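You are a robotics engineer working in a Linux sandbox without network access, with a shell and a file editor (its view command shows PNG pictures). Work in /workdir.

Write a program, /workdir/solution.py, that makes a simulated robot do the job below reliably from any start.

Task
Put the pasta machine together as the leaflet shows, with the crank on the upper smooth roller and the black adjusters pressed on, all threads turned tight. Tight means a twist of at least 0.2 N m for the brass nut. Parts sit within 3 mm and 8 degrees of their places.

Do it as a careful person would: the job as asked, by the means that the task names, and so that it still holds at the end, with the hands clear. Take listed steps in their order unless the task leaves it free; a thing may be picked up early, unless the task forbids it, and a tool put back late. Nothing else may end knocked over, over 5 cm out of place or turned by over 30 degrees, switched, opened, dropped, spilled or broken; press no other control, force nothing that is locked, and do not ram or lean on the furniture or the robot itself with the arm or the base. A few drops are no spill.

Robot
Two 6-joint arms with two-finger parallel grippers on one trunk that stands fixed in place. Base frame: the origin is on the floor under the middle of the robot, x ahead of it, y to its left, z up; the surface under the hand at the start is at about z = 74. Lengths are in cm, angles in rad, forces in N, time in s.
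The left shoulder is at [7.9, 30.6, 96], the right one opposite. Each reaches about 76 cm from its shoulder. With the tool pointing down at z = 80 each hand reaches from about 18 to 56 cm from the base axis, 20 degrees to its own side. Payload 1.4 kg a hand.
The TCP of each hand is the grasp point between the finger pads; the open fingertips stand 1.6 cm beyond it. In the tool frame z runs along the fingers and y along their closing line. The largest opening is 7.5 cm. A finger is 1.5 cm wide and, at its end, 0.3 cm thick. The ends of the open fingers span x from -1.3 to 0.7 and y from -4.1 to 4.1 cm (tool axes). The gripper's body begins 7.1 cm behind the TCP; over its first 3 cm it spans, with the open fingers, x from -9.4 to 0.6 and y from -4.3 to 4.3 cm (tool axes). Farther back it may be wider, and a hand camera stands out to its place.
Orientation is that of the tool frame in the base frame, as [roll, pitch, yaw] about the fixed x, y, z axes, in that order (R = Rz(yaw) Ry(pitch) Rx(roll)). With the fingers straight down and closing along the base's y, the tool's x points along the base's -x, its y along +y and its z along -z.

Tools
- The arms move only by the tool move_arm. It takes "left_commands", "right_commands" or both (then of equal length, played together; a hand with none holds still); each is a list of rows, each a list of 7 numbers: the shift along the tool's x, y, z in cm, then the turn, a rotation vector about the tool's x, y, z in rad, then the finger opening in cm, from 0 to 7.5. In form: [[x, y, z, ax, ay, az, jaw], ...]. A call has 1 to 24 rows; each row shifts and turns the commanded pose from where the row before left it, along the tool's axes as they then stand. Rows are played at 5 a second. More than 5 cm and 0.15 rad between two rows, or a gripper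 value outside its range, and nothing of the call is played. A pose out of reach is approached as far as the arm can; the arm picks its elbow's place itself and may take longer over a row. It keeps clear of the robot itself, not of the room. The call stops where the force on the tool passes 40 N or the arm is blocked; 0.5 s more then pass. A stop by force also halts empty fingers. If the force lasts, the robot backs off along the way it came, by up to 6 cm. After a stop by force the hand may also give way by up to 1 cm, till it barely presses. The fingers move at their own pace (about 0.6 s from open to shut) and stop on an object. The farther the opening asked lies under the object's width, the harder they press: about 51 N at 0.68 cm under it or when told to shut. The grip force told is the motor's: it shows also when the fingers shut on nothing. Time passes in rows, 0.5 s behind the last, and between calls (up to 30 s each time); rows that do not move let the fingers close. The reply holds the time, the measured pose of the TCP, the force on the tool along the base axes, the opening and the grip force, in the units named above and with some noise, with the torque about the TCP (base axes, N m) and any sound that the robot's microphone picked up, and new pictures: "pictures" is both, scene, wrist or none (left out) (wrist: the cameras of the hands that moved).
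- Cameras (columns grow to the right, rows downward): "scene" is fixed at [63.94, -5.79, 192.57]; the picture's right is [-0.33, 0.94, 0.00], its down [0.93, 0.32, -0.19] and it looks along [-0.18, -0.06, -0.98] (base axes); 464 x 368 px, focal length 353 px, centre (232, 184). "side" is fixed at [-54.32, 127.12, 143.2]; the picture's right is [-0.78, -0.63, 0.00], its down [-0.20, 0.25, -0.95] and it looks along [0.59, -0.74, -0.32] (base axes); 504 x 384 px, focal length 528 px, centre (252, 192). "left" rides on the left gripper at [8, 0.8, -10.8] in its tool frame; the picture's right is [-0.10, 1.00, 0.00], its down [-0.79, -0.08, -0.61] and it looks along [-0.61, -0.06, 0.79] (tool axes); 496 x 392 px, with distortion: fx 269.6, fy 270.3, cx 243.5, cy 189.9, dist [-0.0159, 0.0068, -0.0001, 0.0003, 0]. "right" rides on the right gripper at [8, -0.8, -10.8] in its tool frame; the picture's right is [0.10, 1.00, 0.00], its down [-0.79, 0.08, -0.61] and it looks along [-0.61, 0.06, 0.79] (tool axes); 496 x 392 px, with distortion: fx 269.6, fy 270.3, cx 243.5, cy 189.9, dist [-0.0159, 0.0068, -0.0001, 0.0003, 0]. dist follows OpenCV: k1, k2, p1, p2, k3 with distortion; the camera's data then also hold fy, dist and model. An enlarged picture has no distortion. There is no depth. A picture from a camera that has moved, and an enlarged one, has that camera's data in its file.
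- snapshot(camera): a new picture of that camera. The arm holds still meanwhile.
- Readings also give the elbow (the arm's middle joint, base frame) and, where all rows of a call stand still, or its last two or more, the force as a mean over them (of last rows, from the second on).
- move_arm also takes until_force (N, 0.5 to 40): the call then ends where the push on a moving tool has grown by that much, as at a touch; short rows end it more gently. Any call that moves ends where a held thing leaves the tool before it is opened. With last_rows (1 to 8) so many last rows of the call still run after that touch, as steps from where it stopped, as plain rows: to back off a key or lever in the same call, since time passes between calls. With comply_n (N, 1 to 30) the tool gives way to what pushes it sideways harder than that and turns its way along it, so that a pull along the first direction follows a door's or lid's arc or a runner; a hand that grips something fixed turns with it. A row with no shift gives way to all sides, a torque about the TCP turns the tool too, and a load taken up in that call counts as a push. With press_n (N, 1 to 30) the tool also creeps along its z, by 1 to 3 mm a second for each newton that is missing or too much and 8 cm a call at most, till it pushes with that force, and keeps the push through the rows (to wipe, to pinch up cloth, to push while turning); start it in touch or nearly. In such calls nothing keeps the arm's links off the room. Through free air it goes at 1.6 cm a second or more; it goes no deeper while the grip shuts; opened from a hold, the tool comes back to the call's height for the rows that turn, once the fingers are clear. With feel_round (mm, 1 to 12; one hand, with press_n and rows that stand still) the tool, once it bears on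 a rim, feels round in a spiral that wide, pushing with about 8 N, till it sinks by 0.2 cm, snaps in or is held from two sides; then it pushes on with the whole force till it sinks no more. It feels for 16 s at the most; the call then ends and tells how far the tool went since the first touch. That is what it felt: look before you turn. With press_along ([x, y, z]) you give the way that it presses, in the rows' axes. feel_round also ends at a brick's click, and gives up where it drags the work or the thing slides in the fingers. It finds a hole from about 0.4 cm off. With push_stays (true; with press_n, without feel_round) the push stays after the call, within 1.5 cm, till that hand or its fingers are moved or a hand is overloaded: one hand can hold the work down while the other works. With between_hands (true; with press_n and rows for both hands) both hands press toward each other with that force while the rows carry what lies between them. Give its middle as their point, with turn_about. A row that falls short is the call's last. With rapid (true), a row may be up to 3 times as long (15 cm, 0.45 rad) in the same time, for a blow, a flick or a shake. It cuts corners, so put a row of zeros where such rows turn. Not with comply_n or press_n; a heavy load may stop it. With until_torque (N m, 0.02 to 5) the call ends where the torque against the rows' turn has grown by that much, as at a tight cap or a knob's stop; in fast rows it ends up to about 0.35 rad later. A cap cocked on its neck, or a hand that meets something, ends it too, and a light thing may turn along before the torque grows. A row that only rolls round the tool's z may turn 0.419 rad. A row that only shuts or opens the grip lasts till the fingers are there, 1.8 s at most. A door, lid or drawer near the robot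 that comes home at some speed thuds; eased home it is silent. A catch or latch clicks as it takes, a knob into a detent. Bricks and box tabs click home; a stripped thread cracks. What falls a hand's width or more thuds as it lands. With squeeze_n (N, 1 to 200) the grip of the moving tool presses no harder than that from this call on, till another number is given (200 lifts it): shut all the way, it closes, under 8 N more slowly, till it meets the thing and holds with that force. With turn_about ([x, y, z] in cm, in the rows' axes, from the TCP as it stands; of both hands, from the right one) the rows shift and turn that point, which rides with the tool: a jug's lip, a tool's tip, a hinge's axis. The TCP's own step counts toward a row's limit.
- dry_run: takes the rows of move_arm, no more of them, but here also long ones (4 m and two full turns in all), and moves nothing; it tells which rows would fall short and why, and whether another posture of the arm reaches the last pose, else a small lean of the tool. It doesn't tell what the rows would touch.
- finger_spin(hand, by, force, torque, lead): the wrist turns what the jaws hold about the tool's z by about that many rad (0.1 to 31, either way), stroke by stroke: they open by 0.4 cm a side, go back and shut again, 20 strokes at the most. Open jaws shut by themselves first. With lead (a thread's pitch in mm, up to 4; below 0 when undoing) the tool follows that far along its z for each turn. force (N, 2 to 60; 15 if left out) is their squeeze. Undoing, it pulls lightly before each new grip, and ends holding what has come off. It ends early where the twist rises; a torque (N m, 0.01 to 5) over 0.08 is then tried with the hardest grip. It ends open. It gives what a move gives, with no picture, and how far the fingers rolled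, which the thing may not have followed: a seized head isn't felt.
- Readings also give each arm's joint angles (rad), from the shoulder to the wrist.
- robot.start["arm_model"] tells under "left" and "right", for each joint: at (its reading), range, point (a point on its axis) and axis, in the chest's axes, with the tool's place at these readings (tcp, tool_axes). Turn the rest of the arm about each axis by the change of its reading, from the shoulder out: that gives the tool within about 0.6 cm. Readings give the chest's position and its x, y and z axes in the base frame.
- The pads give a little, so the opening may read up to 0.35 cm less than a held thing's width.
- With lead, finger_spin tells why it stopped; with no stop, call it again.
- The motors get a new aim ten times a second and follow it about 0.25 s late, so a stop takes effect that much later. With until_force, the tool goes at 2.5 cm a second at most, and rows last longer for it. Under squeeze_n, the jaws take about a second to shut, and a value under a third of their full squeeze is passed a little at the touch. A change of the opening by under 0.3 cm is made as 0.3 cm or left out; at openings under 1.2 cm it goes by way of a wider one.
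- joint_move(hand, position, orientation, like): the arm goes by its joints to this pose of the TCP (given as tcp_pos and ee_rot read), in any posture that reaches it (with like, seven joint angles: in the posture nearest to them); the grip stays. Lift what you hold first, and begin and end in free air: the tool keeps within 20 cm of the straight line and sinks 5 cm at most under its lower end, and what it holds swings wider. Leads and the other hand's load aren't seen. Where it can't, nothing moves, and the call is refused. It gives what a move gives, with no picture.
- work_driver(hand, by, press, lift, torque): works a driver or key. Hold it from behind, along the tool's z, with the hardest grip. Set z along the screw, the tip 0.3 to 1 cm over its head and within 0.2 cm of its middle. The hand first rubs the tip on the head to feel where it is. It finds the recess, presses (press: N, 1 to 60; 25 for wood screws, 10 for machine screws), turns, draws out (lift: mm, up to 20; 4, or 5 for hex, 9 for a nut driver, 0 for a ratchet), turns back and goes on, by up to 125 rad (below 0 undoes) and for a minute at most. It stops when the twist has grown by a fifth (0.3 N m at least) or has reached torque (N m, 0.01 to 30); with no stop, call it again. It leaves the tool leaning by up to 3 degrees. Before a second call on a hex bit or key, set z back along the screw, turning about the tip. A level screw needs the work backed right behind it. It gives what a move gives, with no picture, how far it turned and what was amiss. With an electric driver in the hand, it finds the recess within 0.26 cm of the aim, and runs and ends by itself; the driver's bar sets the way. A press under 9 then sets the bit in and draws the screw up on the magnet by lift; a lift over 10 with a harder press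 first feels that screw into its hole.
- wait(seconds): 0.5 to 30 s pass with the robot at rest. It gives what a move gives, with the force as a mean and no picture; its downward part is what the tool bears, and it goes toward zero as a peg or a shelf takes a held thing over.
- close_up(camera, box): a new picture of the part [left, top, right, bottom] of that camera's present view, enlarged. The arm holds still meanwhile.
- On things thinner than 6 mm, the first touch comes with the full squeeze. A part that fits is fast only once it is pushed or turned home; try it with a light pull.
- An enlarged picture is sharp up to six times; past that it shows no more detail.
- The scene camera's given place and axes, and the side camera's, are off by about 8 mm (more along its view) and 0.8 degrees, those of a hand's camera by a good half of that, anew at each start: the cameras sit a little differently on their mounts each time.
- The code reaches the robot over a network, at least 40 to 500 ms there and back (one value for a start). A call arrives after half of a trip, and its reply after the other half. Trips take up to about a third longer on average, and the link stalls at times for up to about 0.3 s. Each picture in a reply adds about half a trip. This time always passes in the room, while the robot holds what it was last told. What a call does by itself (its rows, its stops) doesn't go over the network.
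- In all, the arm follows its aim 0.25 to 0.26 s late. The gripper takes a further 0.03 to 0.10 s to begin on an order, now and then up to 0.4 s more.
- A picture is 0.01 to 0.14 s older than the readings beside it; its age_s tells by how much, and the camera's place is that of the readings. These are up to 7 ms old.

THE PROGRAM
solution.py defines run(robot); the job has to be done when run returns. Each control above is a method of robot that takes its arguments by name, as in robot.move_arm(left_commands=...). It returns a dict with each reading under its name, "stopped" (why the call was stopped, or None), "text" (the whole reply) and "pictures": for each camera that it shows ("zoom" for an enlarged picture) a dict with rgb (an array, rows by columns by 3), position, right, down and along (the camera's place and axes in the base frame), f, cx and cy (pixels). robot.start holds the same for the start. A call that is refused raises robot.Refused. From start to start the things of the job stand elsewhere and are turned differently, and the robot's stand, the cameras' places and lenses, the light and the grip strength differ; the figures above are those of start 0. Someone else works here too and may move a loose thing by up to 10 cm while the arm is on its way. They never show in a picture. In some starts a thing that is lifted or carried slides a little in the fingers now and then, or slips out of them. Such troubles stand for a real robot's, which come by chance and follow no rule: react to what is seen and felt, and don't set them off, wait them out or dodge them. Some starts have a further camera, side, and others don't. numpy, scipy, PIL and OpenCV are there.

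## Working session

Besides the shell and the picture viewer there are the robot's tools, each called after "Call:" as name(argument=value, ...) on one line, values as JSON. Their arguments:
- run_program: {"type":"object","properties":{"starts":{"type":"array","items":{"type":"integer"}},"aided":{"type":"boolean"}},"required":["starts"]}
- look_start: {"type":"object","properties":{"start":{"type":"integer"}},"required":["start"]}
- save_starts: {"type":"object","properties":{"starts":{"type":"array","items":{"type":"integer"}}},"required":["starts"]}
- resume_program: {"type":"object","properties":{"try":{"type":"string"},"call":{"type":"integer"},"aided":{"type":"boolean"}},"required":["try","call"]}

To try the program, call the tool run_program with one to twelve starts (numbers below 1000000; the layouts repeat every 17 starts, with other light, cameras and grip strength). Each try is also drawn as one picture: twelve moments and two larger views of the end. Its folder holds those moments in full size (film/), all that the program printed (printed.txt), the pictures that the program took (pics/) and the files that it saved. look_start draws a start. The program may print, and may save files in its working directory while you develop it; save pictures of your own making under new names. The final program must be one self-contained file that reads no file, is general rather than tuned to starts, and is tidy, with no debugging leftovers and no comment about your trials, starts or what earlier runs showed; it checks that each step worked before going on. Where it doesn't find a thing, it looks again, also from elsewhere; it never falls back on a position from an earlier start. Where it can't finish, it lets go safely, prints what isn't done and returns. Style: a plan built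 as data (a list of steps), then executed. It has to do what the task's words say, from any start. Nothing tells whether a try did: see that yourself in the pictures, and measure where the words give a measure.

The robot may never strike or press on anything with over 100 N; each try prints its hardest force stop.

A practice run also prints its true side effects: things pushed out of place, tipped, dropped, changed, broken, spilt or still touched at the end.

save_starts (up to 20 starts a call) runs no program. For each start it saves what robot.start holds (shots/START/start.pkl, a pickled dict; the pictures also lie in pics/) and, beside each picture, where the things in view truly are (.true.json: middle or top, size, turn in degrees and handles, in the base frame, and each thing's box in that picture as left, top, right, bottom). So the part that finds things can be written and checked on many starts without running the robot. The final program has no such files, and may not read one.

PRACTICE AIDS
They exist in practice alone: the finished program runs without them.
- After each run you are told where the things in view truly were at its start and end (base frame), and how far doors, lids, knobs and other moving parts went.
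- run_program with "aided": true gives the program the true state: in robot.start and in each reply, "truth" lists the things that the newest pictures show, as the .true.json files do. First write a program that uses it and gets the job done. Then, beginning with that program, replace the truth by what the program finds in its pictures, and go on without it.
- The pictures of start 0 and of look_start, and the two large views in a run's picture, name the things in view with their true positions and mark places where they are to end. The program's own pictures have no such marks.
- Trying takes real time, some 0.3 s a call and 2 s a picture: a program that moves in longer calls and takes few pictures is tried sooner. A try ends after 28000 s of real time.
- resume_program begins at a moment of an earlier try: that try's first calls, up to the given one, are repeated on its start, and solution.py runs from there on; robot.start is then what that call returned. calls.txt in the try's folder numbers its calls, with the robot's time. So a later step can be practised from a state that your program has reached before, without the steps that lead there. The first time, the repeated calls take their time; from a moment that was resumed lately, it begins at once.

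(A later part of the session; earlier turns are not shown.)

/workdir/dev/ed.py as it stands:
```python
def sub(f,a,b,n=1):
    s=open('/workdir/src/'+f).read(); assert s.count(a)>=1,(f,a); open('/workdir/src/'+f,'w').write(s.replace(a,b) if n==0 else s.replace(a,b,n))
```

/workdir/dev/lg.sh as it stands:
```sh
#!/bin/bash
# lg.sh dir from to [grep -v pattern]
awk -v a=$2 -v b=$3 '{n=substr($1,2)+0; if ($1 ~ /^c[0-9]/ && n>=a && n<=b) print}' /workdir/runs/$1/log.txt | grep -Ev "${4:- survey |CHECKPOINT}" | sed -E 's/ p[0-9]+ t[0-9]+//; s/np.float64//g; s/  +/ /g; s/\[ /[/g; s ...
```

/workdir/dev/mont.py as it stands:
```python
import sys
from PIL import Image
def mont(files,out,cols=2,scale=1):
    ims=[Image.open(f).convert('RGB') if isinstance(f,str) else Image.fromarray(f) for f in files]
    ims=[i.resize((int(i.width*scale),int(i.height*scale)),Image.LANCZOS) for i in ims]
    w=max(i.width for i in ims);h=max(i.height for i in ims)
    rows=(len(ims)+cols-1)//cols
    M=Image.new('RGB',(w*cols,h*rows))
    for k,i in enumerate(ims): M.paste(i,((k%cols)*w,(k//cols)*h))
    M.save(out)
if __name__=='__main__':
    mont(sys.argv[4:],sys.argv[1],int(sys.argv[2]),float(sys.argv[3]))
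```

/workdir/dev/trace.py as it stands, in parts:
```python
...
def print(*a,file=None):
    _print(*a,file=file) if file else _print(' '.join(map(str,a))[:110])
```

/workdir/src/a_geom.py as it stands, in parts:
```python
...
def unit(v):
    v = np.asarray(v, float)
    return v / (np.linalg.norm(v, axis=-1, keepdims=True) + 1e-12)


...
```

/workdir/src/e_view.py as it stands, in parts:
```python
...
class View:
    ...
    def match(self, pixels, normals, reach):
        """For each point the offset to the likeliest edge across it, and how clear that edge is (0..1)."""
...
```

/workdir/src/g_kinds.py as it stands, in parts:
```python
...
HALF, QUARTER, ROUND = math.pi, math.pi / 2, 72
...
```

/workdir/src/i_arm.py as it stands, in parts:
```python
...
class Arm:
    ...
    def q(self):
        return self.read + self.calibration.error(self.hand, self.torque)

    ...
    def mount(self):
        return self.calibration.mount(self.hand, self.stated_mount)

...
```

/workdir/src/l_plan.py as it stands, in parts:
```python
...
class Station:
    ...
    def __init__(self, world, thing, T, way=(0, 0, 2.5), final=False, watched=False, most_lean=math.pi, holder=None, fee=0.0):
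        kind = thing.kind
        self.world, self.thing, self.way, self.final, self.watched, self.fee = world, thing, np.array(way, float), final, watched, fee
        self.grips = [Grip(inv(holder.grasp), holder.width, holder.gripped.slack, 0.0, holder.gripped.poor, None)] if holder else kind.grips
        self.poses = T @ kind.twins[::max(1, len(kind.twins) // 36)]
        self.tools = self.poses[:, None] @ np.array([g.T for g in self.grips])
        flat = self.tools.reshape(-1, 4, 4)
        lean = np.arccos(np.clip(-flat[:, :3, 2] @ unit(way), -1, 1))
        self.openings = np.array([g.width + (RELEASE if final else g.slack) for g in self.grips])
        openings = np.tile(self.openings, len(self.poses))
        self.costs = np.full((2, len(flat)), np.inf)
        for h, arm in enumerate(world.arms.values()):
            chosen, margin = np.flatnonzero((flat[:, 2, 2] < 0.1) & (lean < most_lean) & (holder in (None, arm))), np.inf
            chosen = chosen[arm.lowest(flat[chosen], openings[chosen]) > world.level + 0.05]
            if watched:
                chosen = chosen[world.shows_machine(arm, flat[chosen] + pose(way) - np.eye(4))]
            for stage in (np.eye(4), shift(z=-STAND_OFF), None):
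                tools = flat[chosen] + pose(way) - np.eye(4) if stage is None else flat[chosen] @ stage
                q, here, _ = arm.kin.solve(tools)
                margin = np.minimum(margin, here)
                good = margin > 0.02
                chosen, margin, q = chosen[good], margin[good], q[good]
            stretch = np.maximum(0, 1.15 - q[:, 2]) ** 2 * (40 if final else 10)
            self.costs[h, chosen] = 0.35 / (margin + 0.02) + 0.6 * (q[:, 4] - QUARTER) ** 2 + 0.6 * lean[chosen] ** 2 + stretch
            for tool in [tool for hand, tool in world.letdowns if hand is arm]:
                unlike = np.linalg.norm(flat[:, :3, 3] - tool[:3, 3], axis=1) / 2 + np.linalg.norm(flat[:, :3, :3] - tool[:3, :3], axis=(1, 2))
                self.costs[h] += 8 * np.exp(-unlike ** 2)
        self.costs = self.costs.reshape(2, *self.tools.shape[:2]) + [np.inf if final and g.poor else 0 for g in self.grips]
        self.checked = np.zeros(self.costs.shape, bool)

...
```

```bash
cd /workdir; bash dev/lg.sh 047_start86 467 505 | cut -c1-150 | head -60
```

```text
c467 rivals [((.81), (.97), (.33), 0)]
c467 thing top bar score .56 [-2.1 -.66 -.6] turn 1.6 [62.87 -6.78 75.25]
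c467 pin [.23 -.06 -.8 -.63]
c467 pick right top bar off 2.27 1.6 room -.09 margin .85
c470 rivals [((.66), (.87), .0, 0)]
c470 thing top bar score .70 [.26 .08 .05] turn .7 [63.13 -6.7 75.3]
c470 pin [.59 -.21 -1.58 -1.17]
c470 pick right top bar off .28 .7 room .22 margin .98
c478 held top bar support .60 seen 130 [.2 -.1 .23] [-.13 .01 -.74] width 1.51
c478 held top bar support .51 seen 147 [-.85 -.19 .77] [1.48 -9.77 .88] width 1.51
c480 sight right support .70 seen 244 strain 2.3 [-.05 .02 -.09] [-.08 .1 .02]
c480 sight right support .71 seen 243 strain .4 [-.09 .07 -.09] [-.13 .11 -.14]
c480 held top bar support .63 seen 114 [-.01 -0. -.01] [-.19 -.06 -.22] width 1.51
c480 approach room [-.03 1.53] [.59 .52] [-.63 -.69 4.43] [.53 .74 .83]
c481 move 3.5999999999999996 [0. 0. 0.] .0 -> [-.12 -.09 3.33] [-.12 .27 .12] [.2, 1.6, .3]
c482 sight right support .71 seen 268 strain .5 [-.01 -.01 -.03] [-.05 .04 -.01]
c482 sight right support .74 seen 260 strain .1 [-.05 .05 -.02] [-.11 .04 -.19]
c482 held top bar support .65 seen 114 [-0. 0. -0.] [-.01 -.03 .03] width 1.51
c483 move [2.7 1.] [0. 0. 0.] .0 -> [-.48 .88 2.84] [3.03 1.64 -.64] [-1.6, 1.5, 6.3]
c484 sight right support .71 seen 210 strain .6 [.01 -.02 -.01] [-.05 .01 -.03]
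c484 sight right support .74 seen 215 strain .5 [-.26 .04 -.03] [-.04 .03 -.16]
c484 held top bar support .67 seen 114 [-0. -.01 -0.] [0. -.02 -.07] width 1.51
c484 in touch [-.45 .89 2.85] [3.06 1.56 -.61]
c485 move 3.4 [-.45 .89 0.] .0 -> [-.35 .94 3.44] [.14 .01 .17] [-1.8, -3.8, -1.5]
c486 move 3.9433293225994195 [.29 -.58 0.] -.0 -> [.74 -.32 3.31] [-.34 -1.17 .02] [2.1, 4.0, -1.1]
c487 move [2.7 1.] [.29 -.58 0.] -.0 -> [-.23 -.18 2.76] [2.71 1.34 -.46] [-1.4, .3, 4.8]
c488 sight right support .72 seen 222 strain 1.7 [.01 -.04 -.02] [-.08 .02 -.04]
c488 sight right support .78 seen 221 strain .4 [-.22 .02 -.02] [-.02 .03 -.23]
c488 held top bar support .70 seen 113 [-.01 -.05 0.] [-.41 -.04 -.41] width 1.51
c488 in touch [-.15 -.16 2.76] [2.76 1.23 .09]
c489 move 3.4 [.39 -.48 0.] .0 -> [.37 -.53 3.48] [-.07 -.26 -.16] [-1.9, -4.3, -1.5]
c490 move [2.7 1.] [.39 -.48 0.] .0 -> [-.41 .31 2.83] [2.68 2.05 -.25] [-1.9, 2.5, 7.1]
c491 sight right support .70 seen 216 strain 1.0 [-.01 .03 -0.] [.04 0. .03]
c491 sight right support .77 seen 221 strain .6 [-.25 .09 -.06] [.01 .01 -.02]
c491 held top bar support .71 seen 113 [-0. -0. 0.] [.07 -0. -.05] width 1.5
c491 in touch [-.43 .3 2.82] [2.67 2. -.27]
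c492 move 3.4 [.71 -.58 0.] .0 -> [.82 -.54 3.17] [-.03 -.32 .15] [-.3, .3, -2.4]
c493 move [2.7 1.] [.71 -.58 0.] .0 -> [-.09 -.27 2.75] [2.22 1.63 -.2] [-.9, .5, 4.9]
c494 sight right support .73 seen 223 strain .5 [.01 -.02 -.01] [-.03 0. -.03]
c494 sight right support .77 seen 223 strain .5 [-.24 .04 .01] [.04 .05 -.21]
c494 held top bar support .70 seen 113 [-0. 0. -0.] [.01 -0. -.05] width 1.5
c494 in touch [-.08 -.27 2.75] [2.22 1.57 -.18]
c495 move 3.4 [.64 -.47 0.] -.0 -> [.64 -.57 3.63] [-.02 -.48 .13] [.4, .2, -2.3]
c496 move [2.7 1.] [.64 -.47 0.] -.0 -> [.03 .35 2.78] [2.13 2.29 -.7] [-2.6, 1.7, 6.9]
c497 move 3.4 [.77 -.8 0.] .0 -> [.73 -.64 3.48] [.08 .25 -.07] [.2, .9, -1.2]
c498 move [2.7 1.] [.77 -.8 0.] .0 -> [.23 -.44 2.75] [2.18 1.57 -.53] [-1.5, .0, 4.3]
c499 move 3.4 [.54 -.24 0.] -.0 -> [.89 -.16 3.52] [-.11 -.22 -.06] [-1.9, -4.3, -.8]
c500 move [2.7 1.] [.54 -.24 0.] -.0 -> [.06 .23 2.78] [2.64 .94 -.54] [-1.0, .0, 4.1]
c501 sight right support .72 seen 213 strain .1 [0. .01 0.] [.01 -0. -.01]
c501 sight right support .78 seen 220 strain .6 [-.27 .09 -.02] [.05 0. -.18]
c501 held top bar support .74 seen 114 [-.01 -.01 -.01] [-.19 -.11 -.03] width 1.5
c501 in touch [.06 .23 2.79] [2.76 1.05 -.38]
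c502 move 3.4 [.44 -.7 0.] -.0 -> [.43 -.75 3.51] [.01 -.15 -.06] [.7, 1.5, -1.8]
c503 move [2.7 1.] [.44 -.7 0.] -.0 -> [-.34 .07 2.78] [2.48 2.02 -.35] [-2.7, 1.0, 6.5]
c504 move 3.4 [.86 -.57 0.] .0 -> [1.2 -.9 3.56] [-.34 -.86 .32] [-1.3, -.4, -2.8]
c505 move [2.7 1.] [.86 -.57 0.] .0 -> [.3 .33 2.75] [3.07 1.74 -.94] [-2.2, 1.7, 5.3]
```

```bash
cd /workdir; r=runs/047_start86/ov; python3 dev/mont.py /tmp/m.png 3 0.95 $r/0467_top_bar.jpg $r/0470_top_bar.jpg $r/0478_held.jpg $r/0480_machine.jpg $r/0488_machine.jpg $r/0488_held.jpg
```

```text
(no output)
```

View /tmp/m.png

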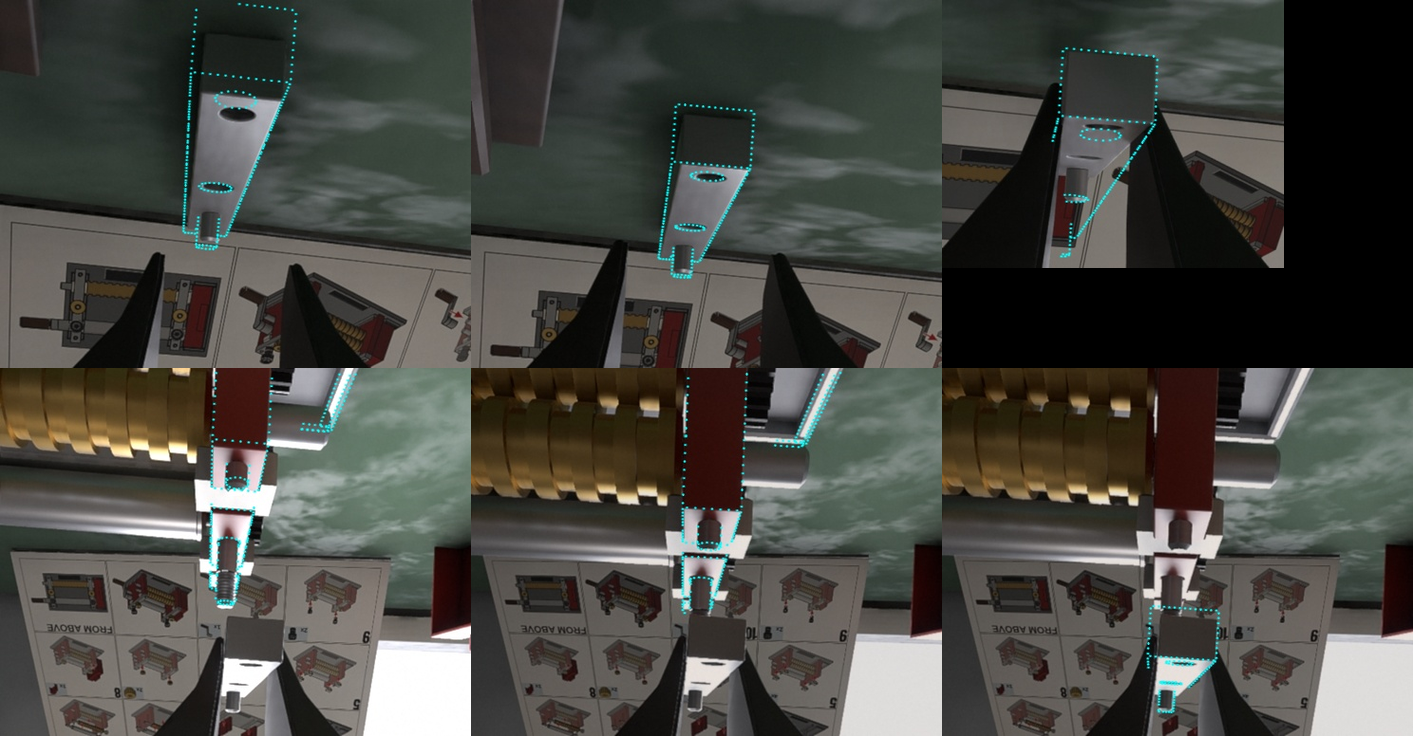

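```bash
cd /workdir/dev; cat > t_taps.py <<'E'
import sys; args=sys.argv[1:]; sys.argv=sys.argv[:1]
import glob,re,pickle,numpy as np,collections
def recs(run):
    f=open(f'{run}/rec.pkl','rb'); out=[]
    try:
        while 1: out.append(pickle.load(f))
    except EOFError: return out
S=collections.defaultdict(list)
for run in sorted(sum((glob.glob('../runs/'+a+'*') for a in args),[])):
    R=iter([a for a in recs(run) if a[0]=='sight']); last=None; cur=None
    for l in open(run+'/log.txt'):
        w=l.split()
        if len(w)<4 or not re.match(r'c\d',w[0]): continue
        if w[3]=='sight':
            a=next(R,None)
            if a and a[1]: last=a[2]
        if w[3]=='STEP': cur=None; goal=' '.join(w[4:])
        if w[3]=='approach' and last is not None:
            kind=next(k for k in ('frame','roller','block','bar','nut','guard','adjuster','crank') if k in goal.split(' at ')[0])
            cur=[np.degrees(np.arccos(-last[2,2])),0,'',run[-11:],w[0]]; S[kind].append(cur)
        if cur and w[3]=='move': cur[1]+=1
        if cur and w[3]=='TROUBLE' and 'go' in l: cur[2]='!'
for k,v in S.items():
    print(k,len(v))
    for lo,hi in ((0,20),(20,40),(40,52),(52,63),(63,75),(75,120)):
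        x=[c for c in v if lo<=c[0]<hi]
        if x: print('  %d-%d n=%d med %d'%(lo,hi,len(x),np.median([c[1] for c in x])),sorted(['%02d%s'%(c[1],c[2]) for c in x if c[1]>14 or c[2]]))
E
python3 t_taps.py 041 043 044 045 046 047; cat /tmp/pa.txt | cut -c1-300
```

```text
frame 61
  40-52 n=4 med 76 ['123!', '72!', '80!']
  52-63 n=10 med 10 ['16']
  63-75 n=23 med 8 ['96']
  75-120 n=24 med 12 ['15', '158', '18', '21', '27', '48', '67', '69', '70!']
roller 80
  20-40 n=13 med 3 []
  40-52 n=42 med 4 ['06!', '75!']
  52-63 n=16 med 5 []
  63-75 n=5 med 5 []
  75-120 n=4 med 6 []
block 69
  0-20 n=1 med 4 []
  20-40 n=3 med 3 []
  40-52 n=23 med 3 []
  52-63 n=16 med 4 ['17']
  63-75 n=11 med 3 []
  75-120 n=15 med 9 ['15', '15', '21', '27']
bar 33
  0-20 n=1 med 24 ['24']
  20-40 n=1 med 7 []
  40-52 n=10 med 5 ['29', '34']
  52-63 n=6 med 10 ['16', '67!']
  63-75 n=4 med 4 []
  75-120 n=11 med 67 ['17', '38', '67!', '67!', '68!', '69!', '70!', '76!']
nut 22
  20-40 n=21 med 6 []
  40-52 n=1 med 10 []
guard 12
  0-20 n=1 med 6 []
  20-40 n=1 med 6 []
  52-63 n=10 med 10 ['139!', '219!', '78!']
adjuster 18
  20-40 n=18 med 3 []
crank 8
  52-63 n=6 med 3 []
  63-75 n=1 med 4 []
  75-120 n=1 med 5 []
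0 blR0~ blL11~ blL0~ berth[39.0, -2.0] | R33 R42 L22 L11 roL42p~ roR0 L10 R33 L42 L11 R50 R22 R33 R0 FAIL(no brass nut is in sight []) guL56~ guL22 adR43~ adL0 adR31~ adR30~ adR0 R22 44s
```

```bash
cd /workdir/dev; python3 - <<'E'
from ed import sub
sub('l_plan.py','''            self.costs[h, chosen] = 0.35 / (margin + 0.02) + 0.6 * (q[:, 4] - QUARTER) ** 2 + 0.6 * lean[chosen] ** 2 + stretch
''','''            grazing = np.maximum(0, 0.42 - flat[chosen, 2, :3] @ unit(arm.mount[:3, 3])) ** 2 * 20 * kind.shape.radius * watched
            self.costs[h, chosen] = 0.35 / (margin + 0.02) + 0.6 * (q[:, 4] - QUARTER) ** 2 + 0.6 * lean[chosen] ** 2 + stretch + grazing
''')
E
cd ..; n=$(grep -m1 "STEP fit the gear guard" runs/047_start80/log.txt | sed -E 's/^c([0-9]+).*/\1/'); bash dev/lg.sh 047_start80 $n $((n+75)) " sight | survey |rivals" | cut -c1-130 | head -75
```

```text
c926 measure brass nut support .91 seen 165 [-.01 -0. -.05] [.24 -.11 -0.]
c926 CHECKPOINT 20 real 2144 cpu 142
c926 STEP fit the gear guard
c929 thing gear guard score .93 [.46 .24 -.1] turn 1.7 [74.22 33.04 79.3]
c929 pick left gear guard off .55 1.7 room 2.87 margin .81
c937 held gear guard support .97 seen 79 [.01 -.05 -.11] [-1.18 .91 -.11] width 1.14
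c940 held gear guard support .93 seen 79 [.05 -0. -.05] [.1 .4 .25] width 1.14
c942 put gear guard [.24 -.45 .72]
c950 thing gear guard score .71 [-.32 .2 -.1] turn 1.5 [43.89 -28.66 79.42]
c950 pick right gear guard off .49 1.5 room 2.95 margin .47
c956 held gear guard support .76 seen 220 [-.14 .01 .32] [.46 -.72 -1.2] width 1.14
c959 held gear guard support .77 seen 202 [.01 -.05 -.01] [-.04 -.13 .43] width 1.14
c959 approach room [.91 2.95] [.86 .45] [-.26 -.08 12.04] [-.19 -.41 -.24]
c960 move [11.1 9.4] [0. 0. 0.] .0 -> [.09 .01 9.48] [-.18 .19 -.12] [2.6, .8, .3]
c961 move 5.976036723302505 [-.3 0. 0.] .0 -> [-.32 -.1 5.97] [.11 .08 .01] [.4, 1.1, -.4]
c962 move 2.4671097148236347 [-.3 0. 0.] .0 -> [.06 .23 2.4] [.17 -.16 .06] [-.3, -.4, -.1]
c963 move 1.3199999999999998 [-.3 0. 0.] .0 -> [-.32 -.1 1.38] [.13 -.04 -.03] [.8, .2, .2]
c964 move [.92 -.78] [0. 0. 0.] .0 -> [.1 -.22 .38] [-.63 -.25 -.21] [1.1, -.7, 7.1]
c965 held gear guard support .68 seen 200 [.09 .02 -.06] [-.18 -.24 .38] width 1.14
c965 held gear guard support .70 seen 200 [.09 .01 -.04] [-.15 .54 .89] width 1.14
c965 in touch [.13 -.04 .62] [-.12 -.74 -1.03]
c966 move 1.37 [0. 0. 0.] -.0 -> [.04 .07 1.35] [.2 .06 .05] [.4, -.2, -2.6]
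c967 move [.92 -.78] [0. 0. 0.] -.0 -> [-.08 -.35 .45] [-.47 -.11 -.03] [.9, -.1, 7.6]
c968 held gear guard support .60 seen 209 [.09 -0. .03] [.09 -1.1 -.86] width 1.14
c968 held gear guard support .70 seen 198 [.06 .13 -.1] [-.58 .88 -.54] width 1.14
c968 in touch [.08 -.16 .69] [.39 -.49 .7]
c969 move 1.37 [0. 0. 0.] .0 -> [.25 -.05 1.66] [.15 -.39 -.06] [-.3, .0, -1.6]
c970 move [.92 -.78] [0. 0. 0.] .0 -> [.14 -.24 .63] [-.43 .04 .88] [.2, -.6, 8.6]
c971 held gear guard support .68 seen 196 [.04 .07 -.1] [-.36 .57 .24] width 1.14
c971 held gear guard support .71 seen 195 [.1 .1 -.12] [-.59 .86 .21] width 1.14
c971 in touch [.24 -.12 .69] [.42 -.6 .89]
c972 move 1.37 [.04 .07 0.] .0 -> [.14 .15 1.52] [.32 -.04 -.01] [.8, -.3, -1.8]
c973 move [.92 -.78] [.04 .07 0.] .0 -> [.27 -.37 .65] [-.9 -.21 .82] [-1.1, -.6, 14.0]
c974 held gear guard support .65 seen 195 [.03 .06 -.05] [-.34 .55 .23] width 1.14
c974 held gear guard support .69 seen 196 [.09 .13 -.1] [-.76 .83 .36] width 1.14
c974 in touch [.39 -.27 .67] [-.07 -1.04 .77]
c975 move 1.37 [-.1 -.02 0.] -.0 -> [.08 -.08 1.49] [.08 -.29 -.14] [.0, -.1, -2.0]
c976 move [.92 -.78] [-.1 -.02 0.] -.0 -> [.32 -.83 .57] [-1.37 -.57 .06] [-2.0, .2, 9.4]
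c977 move 11.8 [.32 -.83 0.] .0 -> [.21 -.81 11.89] [.26 0. -.01] [-2.3, -2.6, -2.6]
c978 move 12.39061247118369 [-.28 .53 0.] -.0 -> [-.21 .59 12.24] [.4 -.1 -.04] [1.6, 2.5, .2]
c979 move 11.5 [-.3 0. 0.] .0 -> [-.65 -.06 11.4] [.11 .47 -.1] [-.9, .0, .9]
c980 move [11.1 9.4] [-.28 .53 0.] -.0 -> [-.01 .77 9.32] [.24 -.1 .14] [-.1, -.5, -.8]
c981 move 9.818390296025148 [.11 -.09 0.] .0 -> [-.12 -.07 10.06] [-.03 .29 .23] [-1.4, -2.5, -1.7]
c982 move 6.562286755608815 [-.3 0. 0.] .0 -> [-.31 .25 6.38] [.4 -.09 .16] [-.9, .0, .8]
c983 move 2.884839002347621 [-.3 0. 0.] .0 -> [-.5 -.04 2.67] [-.06 .09 -.26] [.9, .4, -.9]
c984 move 1.3199999999999998 [-.3 0. 0.] .0 -> [-.25 .08 1.41] [-.07 .09 .37] [-.2, -1.0, 2.0]
c985 move [.92 -.78] [.11 -.09 0.] .0 -> [.3 -1.02 .78] [-2.09 -.12 -.24] [.7, -2.6, 7.8]
c986 move 11.8 [.3 -1.02 0.] .0 -> [.25 -1.05 11.96] [.11 -.2 -.03] [-2.1, -2.2, -2.6]
c987 move 12.456951074584778 [-.4 1. 0.] .0 -> [-.43 1.02 12.43] [-.21 .18 .13] [2.2, 2.1, -.1]
c988 move [11.1 9.4] [-.4 1. 0.] .0 -> [-.45 .97 9.32] [.01 .04 -.58] [-1.2, -.2, .6]
c989 held gear guard support .63 seen 195 [.04 .05 0.] [-.29 .42 .03] width 1.14
c989 held gear guard support .63 seen 195 [.04 .06 0.] [-.36 .44 .02] width 1.14
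c989 in touch [-.35 1.02 9.29] [.45 -.32 -.45]
c990 move 11.8 [-.35 1.02 0.] .0 -> [-.51 1.21 12.1] [.04 .15 .36] [.0, .4, -2.2]
c991 move 12.595018552823701 [-.13 .41 0.] .0 -> [-.25 .54 12.79] [.07 .19 .11] [-.8, -1.9, -1.7]
c992 move 11.5 [-.3 0. 0.] .0 -> [-.33 .07 11.59] [.08 .29 .02] [-1.0, -.2, .7]
c993 move [11.1 9.4] [-.13 .41 0.] .0 -> [-.2 .79 9.23] [.32 .05 -.13] [.3, .8, .3]
c994 held gear guard support .64 seen 195 [.03 .01 .01] [-.08 .14 .01] width 1.12
c994 held gear guard support .64 seen 195 [.03 .01 .01] [-.08 .16 -.01] width 1.12
c994 in touch [-.19 .82 9.2] [.48 -.01 -.08]
c995 move 11.8 [-.19 .82 0.] .0 -> [-.09 .93 11.9] [.05 .11 .21] [.3, -.2, -1.4]
c996 move 12.39501929211317 [-.12 -.17 0.] -.0 -> [-.16 -.19 12.38] [-.14 .16 .21] [-1.7, -2.0, -2.1]
c997 move 11.5 [-.3 0. 0.] .0 -> [-.28 .06 11.73] [-.1 -.29 -.08] [1.5, 1.9, .6]
c998 move [11.1 9.4] [-.12 -.17 0.] -.0 -> [-.25 .04 9.01] [.4 .56 .01] [.5, -.1, -.2]
c999 move 9.50511856921143 [-.04 .18 0.] -.0 -> [.01 .44 9.45] [.13 .1 .06] [2.1, 1.6, -1.2]
c1000 move 5.953210709368845 [-.3 0. 0.] .0 -> [-.37 .04 5.91] [.22 -.12 -.02] [-.2, -.4, .1]
c1001 move 2.4108807606608655 [-.3 0. 0.] .0 -> [-.35 .17 2.42] [.3 .12 -.04] [.0, .1, .1]
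```

```bash
cd /workdir/dev; cat > t_taps2.py <<'E'
import sys,glob,re,numpy as np
kind=sys.argv[1]
for run in sorted(sum((glob.glob('../runs/'+a+'*') for a in sys.argv[2:]),[])):
    cur=None; out=[]
    for l in open(run+'/log.txt'):
        w=l.split()
        if len(w)<4 or not re.match(r'c\d',w[0]): continue
        if w[3]=='STEP': cur=None; goal=' '.join(w[4:])
        if w[3]=='approach' and kind in goal.split(' at ')[0]: cur=[run[-11:],w[0],goal[-9:],[],'']; out.append(cur)
        if cur and w[3]=='move':
            p=[float(x) for x in l.split('->')[1].split(']')[0].strip(' [').split()]
            if w[4].startswith('['): cur[3].append(p)
        if cur and w[3]=='TROUBLE': cur[4]=' '.join(w[-3:])
    for c in out:
        if len(c[3])>5: print(*c[:3],' '.join('%.0f%s'%(p[2],'*'*int(np.hypot(*p[:2])>.8)) for p in c[3]),c[4])
E
python3 t_taps2.py frame 041 043 044 045 046 047; python3 t_taps2.py guard 041 043 044 045 046 047; cat /tmp/pa.txt | cut -c1-260
```

```text
041_start52 c314 crank end 12 12 12 12 12 12 12 12 12 12 12 12 12 12 12 12 12 12 12 12 12 12 12 12 12 12 12 12 11* 5* 4* 2* 1* 1* 1* 1* 1* 1* 0* 0* 1* 0* 0* 1* 0* 0* 0* where it was
041_start54 c174 guard end 13 13 13 13 13 13 13 13 13 13 13 13 13 13 13 13 13 11 13 13 13 13 13 13 13 13 11 9 1* 0 1 1 1 1 1 1 1 1 0 0 0 1 1 1 1 1 1 1 1 1 1 1 1 1 1 1 0 0 0 0 not go in
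041_start54 c326 guard end 12 12 12 11 0 0 0 1 1 1 1 1 1 1 1 1 1 1 1 1 1 1 1 1 1 1 0 0 1 1 1 0 0 0 1 1 1 1 not go in
041_start54 c484 guard end 11 11 1 0 1 1 1 1 1 1 1 1 1 1 1 1 1 1 1 1 1 1 1 1 1 1 1 1 1 1 1 1 1 1 the side frame
044_start66 c136 guard end 12* 11 12 12 12 12 12 12 12 12 12 11 12 12 12 12 12 12 12 11 12 12 11 12 12 12 12 12 12 12 12* 11* not go in
044_start67 c166 crank end 12* 12 12 12 11 1 1 1 1 1 -0 
045_start70 c548 guard end 11 12 12 12 11 -0 
045_start73 c434 crank end 12 11 12 12 11 1 0 
045_start74 c334 crank end 12 11 2 3 2 3 3 crank end jams
045_start74 c398 crank end 11 2 2 2 2 3 crank end jams
045_start74 c458 crank end 11 3 2 2 3 3 recent call last):
046_start77 c177 guard end 12 12 12 12 12 12 12 12 12 12 12 12 12 12 12 12 12 12 11* 11 0 
046_start78 c210 guard end 12 11 1 1 1 1 1 0 
046_start79 c171 crank end 11 1 1 1 1 0 
046_start81 c216 guard end 12 12 11 12 11 1 1 1 1 1 1 1 1 1 1 1 1 1 1 2 2 2 2 2 2 2 2 2* 13 11* 11 2 2 2 2 2 2* 13* 11* 12 12 12* 11 12* 11 1 1 1* 12 11* 11 11* 11 2 2 2 2 2 guard end jams
046_start81 c424 guard end 11 1 1 1 1 1 1 1 1 1 1 1 1 1 1 1 1 1 1 1 1 1 1 1 1 1 1 1 1 1 1 0 
047_start80 c186 crank end 12 12 12 12 12 12 12 11 7 8 5 5 5 5 5 5 5 5 4 4 4 4 4 4 1 1 1 1 1 1 1 1 1 1 1 -0 
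044_start69 c846 ear guard 9 1 0 1 1 1 1 1 1 1 1 1 1 1 1* 10* 9 1 1 1 1 1 1 1 1 1 1 1 1 1 1* 1 1 1 1 not go in
047_start80 c959 ear guard 9 0 0 1 1 1* 9 1* 9* 9* 9 1 1* 9 1 1* 9* 9 1* 9* 9 1 1* 9 1 1 1 1 1* 9* 9 1* 9* 9 1* 9 1* 9* 9* 9 1* 9* 9 9 1* 9* 9 1* 10* 10 1* 10 1* 10* 10 1* 9* 9* 10 1* not go in
047_start86 c1248 ear guard 10 0 0 1 1 1 1 1 1 1 1 1 1* 9 1* 9* 9 1 1* 9* 9 1 1* 9* 9 1 1 1 1 1* 9* 10 1 0 1 1* 9* 9 10 1 1 1 1* 11* 9 1 not go in
0 blR0~ blL11~ blL0~ berth[39.0, -2.0] | R33 R42 L22 L11 roL42p~ roR0 L10 R33 L42 L11 R50 R22 R33 R0 FAIL(no brass nut is in sight []) guL56~ guL22 adR43~ adL0 adR31~ adR30~ adR0 R22 44s
1 crL11~ blL11~ blL11~ blR33~ adR0~ berth[37.0, 8.0] | R33 R56 L10 L10 L33 L41 L11 L22 R33 R11 L33 FAIL(no hand can get at the top bar [[68, -6]]) nuR0~ nuL0 nuR33~ nuR0 guL50~ guL22 adR26~ adL0 adR0~ adR45~ adR0 crL42p~ crR33 46s
2 crL0~ blL11~ blR22~ berth[39.0, 2.0] | R33 R50 L22 L11 L11 L0 L11 L33 R33 R42 L22 R0 nuL42~ nuL0 R0 guL33~ guL22 adR29~ adL0 adR44~ adR0 crL22~ crR22 38s
```

```bash
cd /workdir; bash dev/lg.sh 046_start81 216 300 " sight | survey |rivals|held" | grep -E "move \[|in touch|approach" | cut -c1-120 | head -42; echo; bash dev/lg.sh 047_start80 186 262 " sight | survey |rivals|held" | cut -c1-120 | sed -n '20,62p'
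```

```text
c216 approach room [.26 2.95] [.75 .72] [-.27 -.17 14.12] [1.2 .76 .24]
c219 move [11.03] [-.05 .11 0.] .0 -> [-.36 .38 12.16] [.88 1.09 -.09] [-.4, 1.4, -1.9]
c220 move [10.6] [0. 0. 0.] .0 -> [-.49 .55 12.] [1.1 1.69 -.36] [-1.1, .2, 2.4]
c222 in touch [-.64 .56 12.02] [1.02 1.68 .94]
c227 move [12.3 10.6] [.41 -.37 0.] -.0 -> [-.01 .19 11.42] [1.14 1.23 -.83] [1.2, 1.7, -1.7]
c229 in touch [-.04 .18 11.43] [1.18 1.22 -.49]
c231 move [12.3 10.6] [.44 -.49 0.] .0 -> [-.17 -.02 11.91] [1.15 1.59 -.28] [1.7, -.5, -.8]
c233 in touch [-.22 -.24 11.92] [2.51 1.68 1.05]
c236 move [12.3 10.6] [.63 -.25 0.] .0 -> [-.11 0. 11.2] [.5 1.27 .25] [.6, .7, -2.4]
c240 move [.92 -.78] [0. 0. 0.] .0 -> [-.36 -.12 .82] [.2 .05 .65] [-7.0, -2.5, 4.4]
c241 in touch [-.54 .11 .75] [-1.33 -.06 1.74]
c243 move [.92 -.9] [0. 0. 0.] -.0 -> [-.57 .43 .84] [1.33 .6 .09] [-1.4, -.6, 3.3]
c244 in touch [-.36 .45 .89] [.62 .43 -.01]
c246 move [-1.02] [0. 0. 0.] .0 -> [-.35 .53 .88] [1.14 .34 .07] [-.4, -1.8, 4.5]
c247 in touch [-.36 .5 .94] [.79 .39 .12]
c249 move [.92 -1.14] [.04 .08 0.] .4 -> [-.34 .56 .92] [1.69 .36 .19] [-.4, .3, 3.4]
c250 in touch [-.36 .52 1.] [1.4 .41 .2]
c252 move [.92 -1.26] [-.1 -.02 0.] -.9 -> [-.37 .46 .95] [1.05 .46 -.97] [-2.1, -2.8, 5.9]
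c254 move [.92 -1.38] [.11 -.1 0.] .9 -> [-.37 .46 .96] [1.29 .54 .99] [-1.5, -1.3, 4.4]
c256 move [.92 -1.5] [-.04 .21 0.] -.3 -> [-.35 .57 .96] [1.17 .34 -.35] [-4.6, -1.4, 7.6]
c257 in touch [-.39 .58 .96] [1.01 .35 -.13]
c259 move [.92 -1.62] [-.07 -.21 0.] -.7 -> [-.41 .55 .98] [1.75 .54 -.61] [-2.1, -1.5, 6.2]
c261 move [.92 -1.74] [.17 .09 0.] 1.5 -> [-.43 .54 .93] [1.52 .66 1.91] [-2.7, -.7, 6.9]
c263 move [.92 -1.86] [-.19 .12 0.] -1.6 -> [-.35 .66 .93] [2.01 .06 -1.96] [-3.5, -2.6, 7.8]
c264 in touch [-.35 .62 1.03] [1.7 .24 -2.03]
c266 move [.92 -1.98] [.09 -.28 0.] .8 -> [-.33 .53 1.05] [2.57 .55 .53] [-2.5, -2.6, 6.9]
c268 move [.92 -2.1] [.06 .31 0.] .6 -> [-.34 .56 1.04] [2.17 -.04 .62] [-7.2, -1.6, 8.8]
c270 move [.92 -2.22] [-.2 -.17 0.] -1.7 -> [-.29 .63 1.08] [2.72 .01 -2.53] [-3.7, -2.8, 7.5]
c271 in touch [-.29 .52 1.14] [2.68 -.1 -2.47]
c273 move [.92 -2.22] [.24 -.08 0.] 2.1 -> [-.38 .32 1.08] [1.41 .57 2.43] [-6.8, -2.2, 8.4]
c275 move [.92 -2.22] [-.16 .32 0.] -1.3 -> [-.26 .69 1.72] [2.42 -.43 -1.48] [-10.6, -4.1, 11.5]
c278 move [.92 -2.22] [-.03 -.4 0.] -.3 -> [-.37 .64 1.73] [3.81 .04 -.85] [-4.4, -3.1, 9.2]
c279 in touch [-.32 .48 1.85] [3.88 .09 -1.11]
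c282 move [.92 -2.22] [.21 .26 0.] 1.8 -> [-.24 .42 1.8] [2.28 -.34 2.15] [-13.1, -5.4, 13.3]
c285 move [.92 -2.22] [-.29 .03 0.] -2.5 -> [-.11 .72 1.82] [4.51 -1.17 -3.8] [-8.3, -5.9, 10.3]
c288 move [-.27] [-.09 .17 0.] .0 -> [-.27 .26 1.83] [1.19 .39 .01] [-8.5, -3.9, 5.0]
c289 move [.92 -2.22] [.21 -.31 0.] 1.8 -> [-.29 .49 1.82] [2.88 .01 1.85] [-8.8, -2.6, 11.3]
c290 in touch [-.33 .49 1.83] [2.9 -.09 2.11]
c292 move [.92 -2.22] [-.03 .46 0.] -.1 -> [-.33 .38 1.83] [1.74 -.22 .26] [-10.6, -4.1, 11.8]
c296 move [-.26] [-.16 .12 0.] .0 -> [-.32 .32 1.84] [1.37 .29 .13] [-6.0, -2.3, 6.6]
c297 move [.92 -2.22] [-.2 -.35 0.] -1.7 -> [-.25 .78 1.83] [4.82 -.51 -3.17] [-4.0, -3.1, 8.9]
c300 move [12.3 10.6] [.51 -1.03 0.] -.0 -> [-.6 .11 13.01] [3.17 2.77 -.21] [-2.8, .8, 6.4]

c209 move 13.0 [-.43 .78 0.] -.0 -> [-.68 .74 12.95] [-.03 .46 -.33] [.3, -.1, -3.6]
c210 move [12.3 10.6] [-.43 .78 0.] -.0 -> [-0. .52 11.97] [-.73 -1.01 .29] [.4, -.7, 1.9]
c212 in touch [-.01 .55 11.97] [-.73 -.98 .27]
c213 move 13.0 [-.48 .13 0.] -.0 -> [-.57 .25 12.82] [.04 .35 -.03] [-2.5, -4.4, -3.1]
c214 move [12.3 10.6] [-.48 .13 0.] -.0 -> [-.16 -.25 10.93] [-.78 -.65 -.04] [-.5, -.1, -2.5]
c215 move 7.431940795477161 [0. 0. 0.] .0 -> [-.02 -.31 7.78] [-.64 -.39 -.25] [1.7, -.6, -.7]
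c216 move 4.284645603187635 [0. 0. 0.] .0 -> [.02 -.26 7.48] [-.88 -.55 .42] [-.9, -1.6, 13.6]
c217 move 3.983598698174009 [0. 0. 0.] .0 -> [.02 -.25 7.47] [-.89 -.51 .5] [-1.3, -2.9, 13.6]
c218 move [4.97] [.01 -.13 0.] .0 -> [-.08 -.35 7.42] [-.62 -.58 .56] [-1.7, -3.1, 7.3]
c219 move [7.92 4.92] [.05 0. 0.] .0 -> [-.1 -.29 7.57] [-.77 .07 -.33] [-2.4, -1.1, 13.1]
c220 move [8.07 5.07] [-.26 -.2 0.] .0 -> [-.13 -.3 5.47] [-.07 -.11 .18] [-.7, 1.0, -2.0]
c221 move 1.9695394085950229 [0. 0. 0.] .0 -> [-.07 -.3 5.09] [-.31 -.13 .13] [-.9, -2.4, 11.8]
c222 move 1.5891946799853622 [0. 0. 0.] .0 -> [-.04 -.29 5.08] [-.28 -.17 .24] [-.8, -3.6, 12.7]
c223 move [2.58] [-.02 -.15 0.] .0 -> [-.06 -.3 5.08] [-.29 -.11 .28] [-.1, -1.3, 8.6]
c224 move [5.58 2.58] [.06 .02 0.] .0 -> [-.11 -.28 5.13] [-.22 -.08 -.16] [-.5, -2.5, 9.9]
c225 move [5.63 2.63] [-.27 -.19 0.] .0 -> [-.04 -.29 5.3] [-.21 -.52 .49] [-4.4, -2.6, 11.2]
c226 move [5.8 2.8] [.2 -.36 0.] .0 -> [-.15 -.28 4.59] [-.14 .86 -.1] [-.9, -1.3, 8.7]
c227 move 1.3199999999999998 [0. 0. 0.] .0 -> [-.02 -.24 4.64] [-.5 .43 .86] [-1.4, -2.2, 14.3]
c228 move [2.14] [-.01 -.12 0.] .0 -> [-.06 -.28 4.59] [-.39 .44 .87] [-1.3, -1.1, 9.5]
c229 move [5.09 2.09] [.06 .03 0.] .0 -> [-.06 -.12 4.67] [-.17 -.16 -.18] [-1.1, -2.6, 9.4]
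c230 move [5.17 2.17] [-.24 -.11 0.] .0 -> [-.05 -.2 4.66] [-.16 -.13 .8] [-2.9, -2.6, 12.5]
c231 move [5.16 2.16] [.2 -.31 0.] .0 -> [-.12 -.16 3.72] [-.06 .99 -.17] [-.3, -1.9, 9.8]
c232 move 1.3199999999999998 [0. 0. 0.] .0 -> [-.04 -.17 3.7] [-.22 .71 .41] [-1.1, -.6, 12.7]
c233 move [1.2] [-.02 -.08 0.] .0 -> [-.05 -.15 3.74] [-.18 .54 1.03] [-1.7, -.8, 12.7]
c234 move [4.24 1.24] [.06 .1 0.] .0 -> [-.01 -.12 4.2] [-.3 .22 .28] [-1.8, -3.0, 13.8]
c235 move [4.7 1.7] [-.21 -.11 0.] .0 -> [.01 -.17 3.93] [-.1 -.61 .01] [-1.6, -.8, 9.8]
c236 move 1.3199999999999998 [0. 0. 0.] .0 -> [-0. -.14 3.68] [-.05 -.51 -.04] [.1, -1.9, 9.3]
c237 move 1.3199999999999998 [0. 0. 0.] .0 -> [-.03 -.17 3.68] [-.06 -.49 0.] [-.5, -2.9, 8.7]
c238 move [1.18] [-.02 -.08 0.] .0 -> [-.01 -.16 3.65] [-.1 -.46 .06] [-.6, -2.7, 9.6]
c239 move [4.15 1.15] [.08 .1 0.] .0 -> [-.03 -.12 3.99] [-.13 -.13 -.17] [-.5, -2.8, 9.8]
c240 move [4.49 1.49] [-.22 -.11 0.] .0 -> [-.12 -.12 1.27] [.31 .31 .45] [.0, -.8, -2.4]
c241 move [.92 -.78] [0. 0. 0.] .0 -> [-.04 -.1 1.23] [.09 .18 .32] [.8, -2.4, 6.7]
c242 in touch [-.06 -.08 1.22] [.16 .17 .27]
c243 move 1.7197826274039312 [0. 0. 0.] -.0 -> [-.17 -.13 1.48] [.09 .36 -.25] [2.9, -.3, -5.9]
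c244 move [.92 -.9] [0. 0. 0.] -.0 -> [-.01 -.11 1.37] [.12 .43 .6] [-1.0, -1.0, 10.7]
c245 in touch [-.04 -.11 1.37] [.16 .46 .57]
c246 move 1.8669709752669459 [0. 0. 0.] .0 -> [-.11 -.1 1.48] [.16 .21 .12] [3.9, 2.2, -5.8]
c247 move [.92 -1.02] [0. 0. 0.] .0 -> [-.07 -.04 1.47] [.15 -.03 -0.] [-1.1, -2.0, 9.9]
c248 in touch [-.08 -.04 1.46] [.2 .01 -.01]
c249 move 1.961612343421937 [.04 .09 0.] .4 -> [-.06 -.06 1.47] [.13 .09 -.04] [3.6, 5.1, -5.0]
c250 move [.92 -1.14] [.04 .09 0.] .4 -> [.04 -.03 1.06] [.11 0. .81] [.3, -2.3, 7.5]
c251 in touch [.04 -.03 1.06] [.11 0. .8]
c252 move 1.5624589686542862 [-.1 -.02 0.] -.9 -> [-.11 -.03 1.36] [.26 .02 -.83] [.3, -3.4, -4.1]
```

```bash
cd /workdir; cat /tmp/pa.txt | tail -40; wc -l src/*; ps aux | grep t_plan | head
```

```text
0 blR0~ blL11~ blL0~ berth[39.0, -2.0] | R33 R42 L22 L11 roL42p~ roR0 L10 R33 L42 L11 R50 R22 R33 R0 FAIL(no brass nut is in sight []) guL56~ guL22 adR43~ adL0 adR31~ adR30~ adR0 R22 44s
1 crL11~ blL11~ blL11~ blR33~ adR0~ berth[37.0, 8.0] | R33 R56 L10 L10 L33 L41 L11 L22 R33 R11 L33 FAIL(no hand can get at the top bar [[68, -6]]) nuR0~ nuL0 nuR33~ nuR0 guL50~ guL22 adR26~ adL0 adR0~ adR45~ adR0 crL42p~ crR33 46s
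2 crL0~ blL11~ blR22~ berth[39.0, 2.0] | R33 R50 L22 L11 L11 L0 L11 L33 R33 R42 L22 R0 nuL42~ nuL0 R0 guL33~ guL22 adR29~ adL0 adR44~ adR0 crL22~ crR22 38s
3 crR11~ blR0~ blL0~ berth[39.0, -3.0] | R33 R42 L22 L11 L34 L11 L11 R11 L11 L33 R22 R22 R0 nuR22~ nuR0 guL56~ guL11 adR29~ adL0 adR46~ adR0 R22 22s
    86 src/a_geom.py
    87 src/b_kin.py
   177 src/c_shape.py
    48 src/c_tground.py
   119 src/d_parts.py
    44 src/d_tool.py
   351 src/e_view.py
   233 src/f_find.py
   122 src/g_kinds.py
   113 src/h_calib.py
   226 src/i_arm.py
   365 src/j_world.py
   218 src/k_motion.py
   188 src/l_plan.py
   176 src/m_handle.py
   371 src/m_seat.py
   112 src/m_thread.py
    73 src/m_tpress.py
   128 src/n_job.py
   100 src/o_run.py
  3337 total
agent    13126  0.0  0.0   7696  3136 ?        S    13:13   0:00 timeout 1500 python3 t_plan.py 0 1 2 3 4 5 6 7 8
agent    13295  0.0  0.0   4320  2664 ?        S    13:17   0:00 grep t_plan
```

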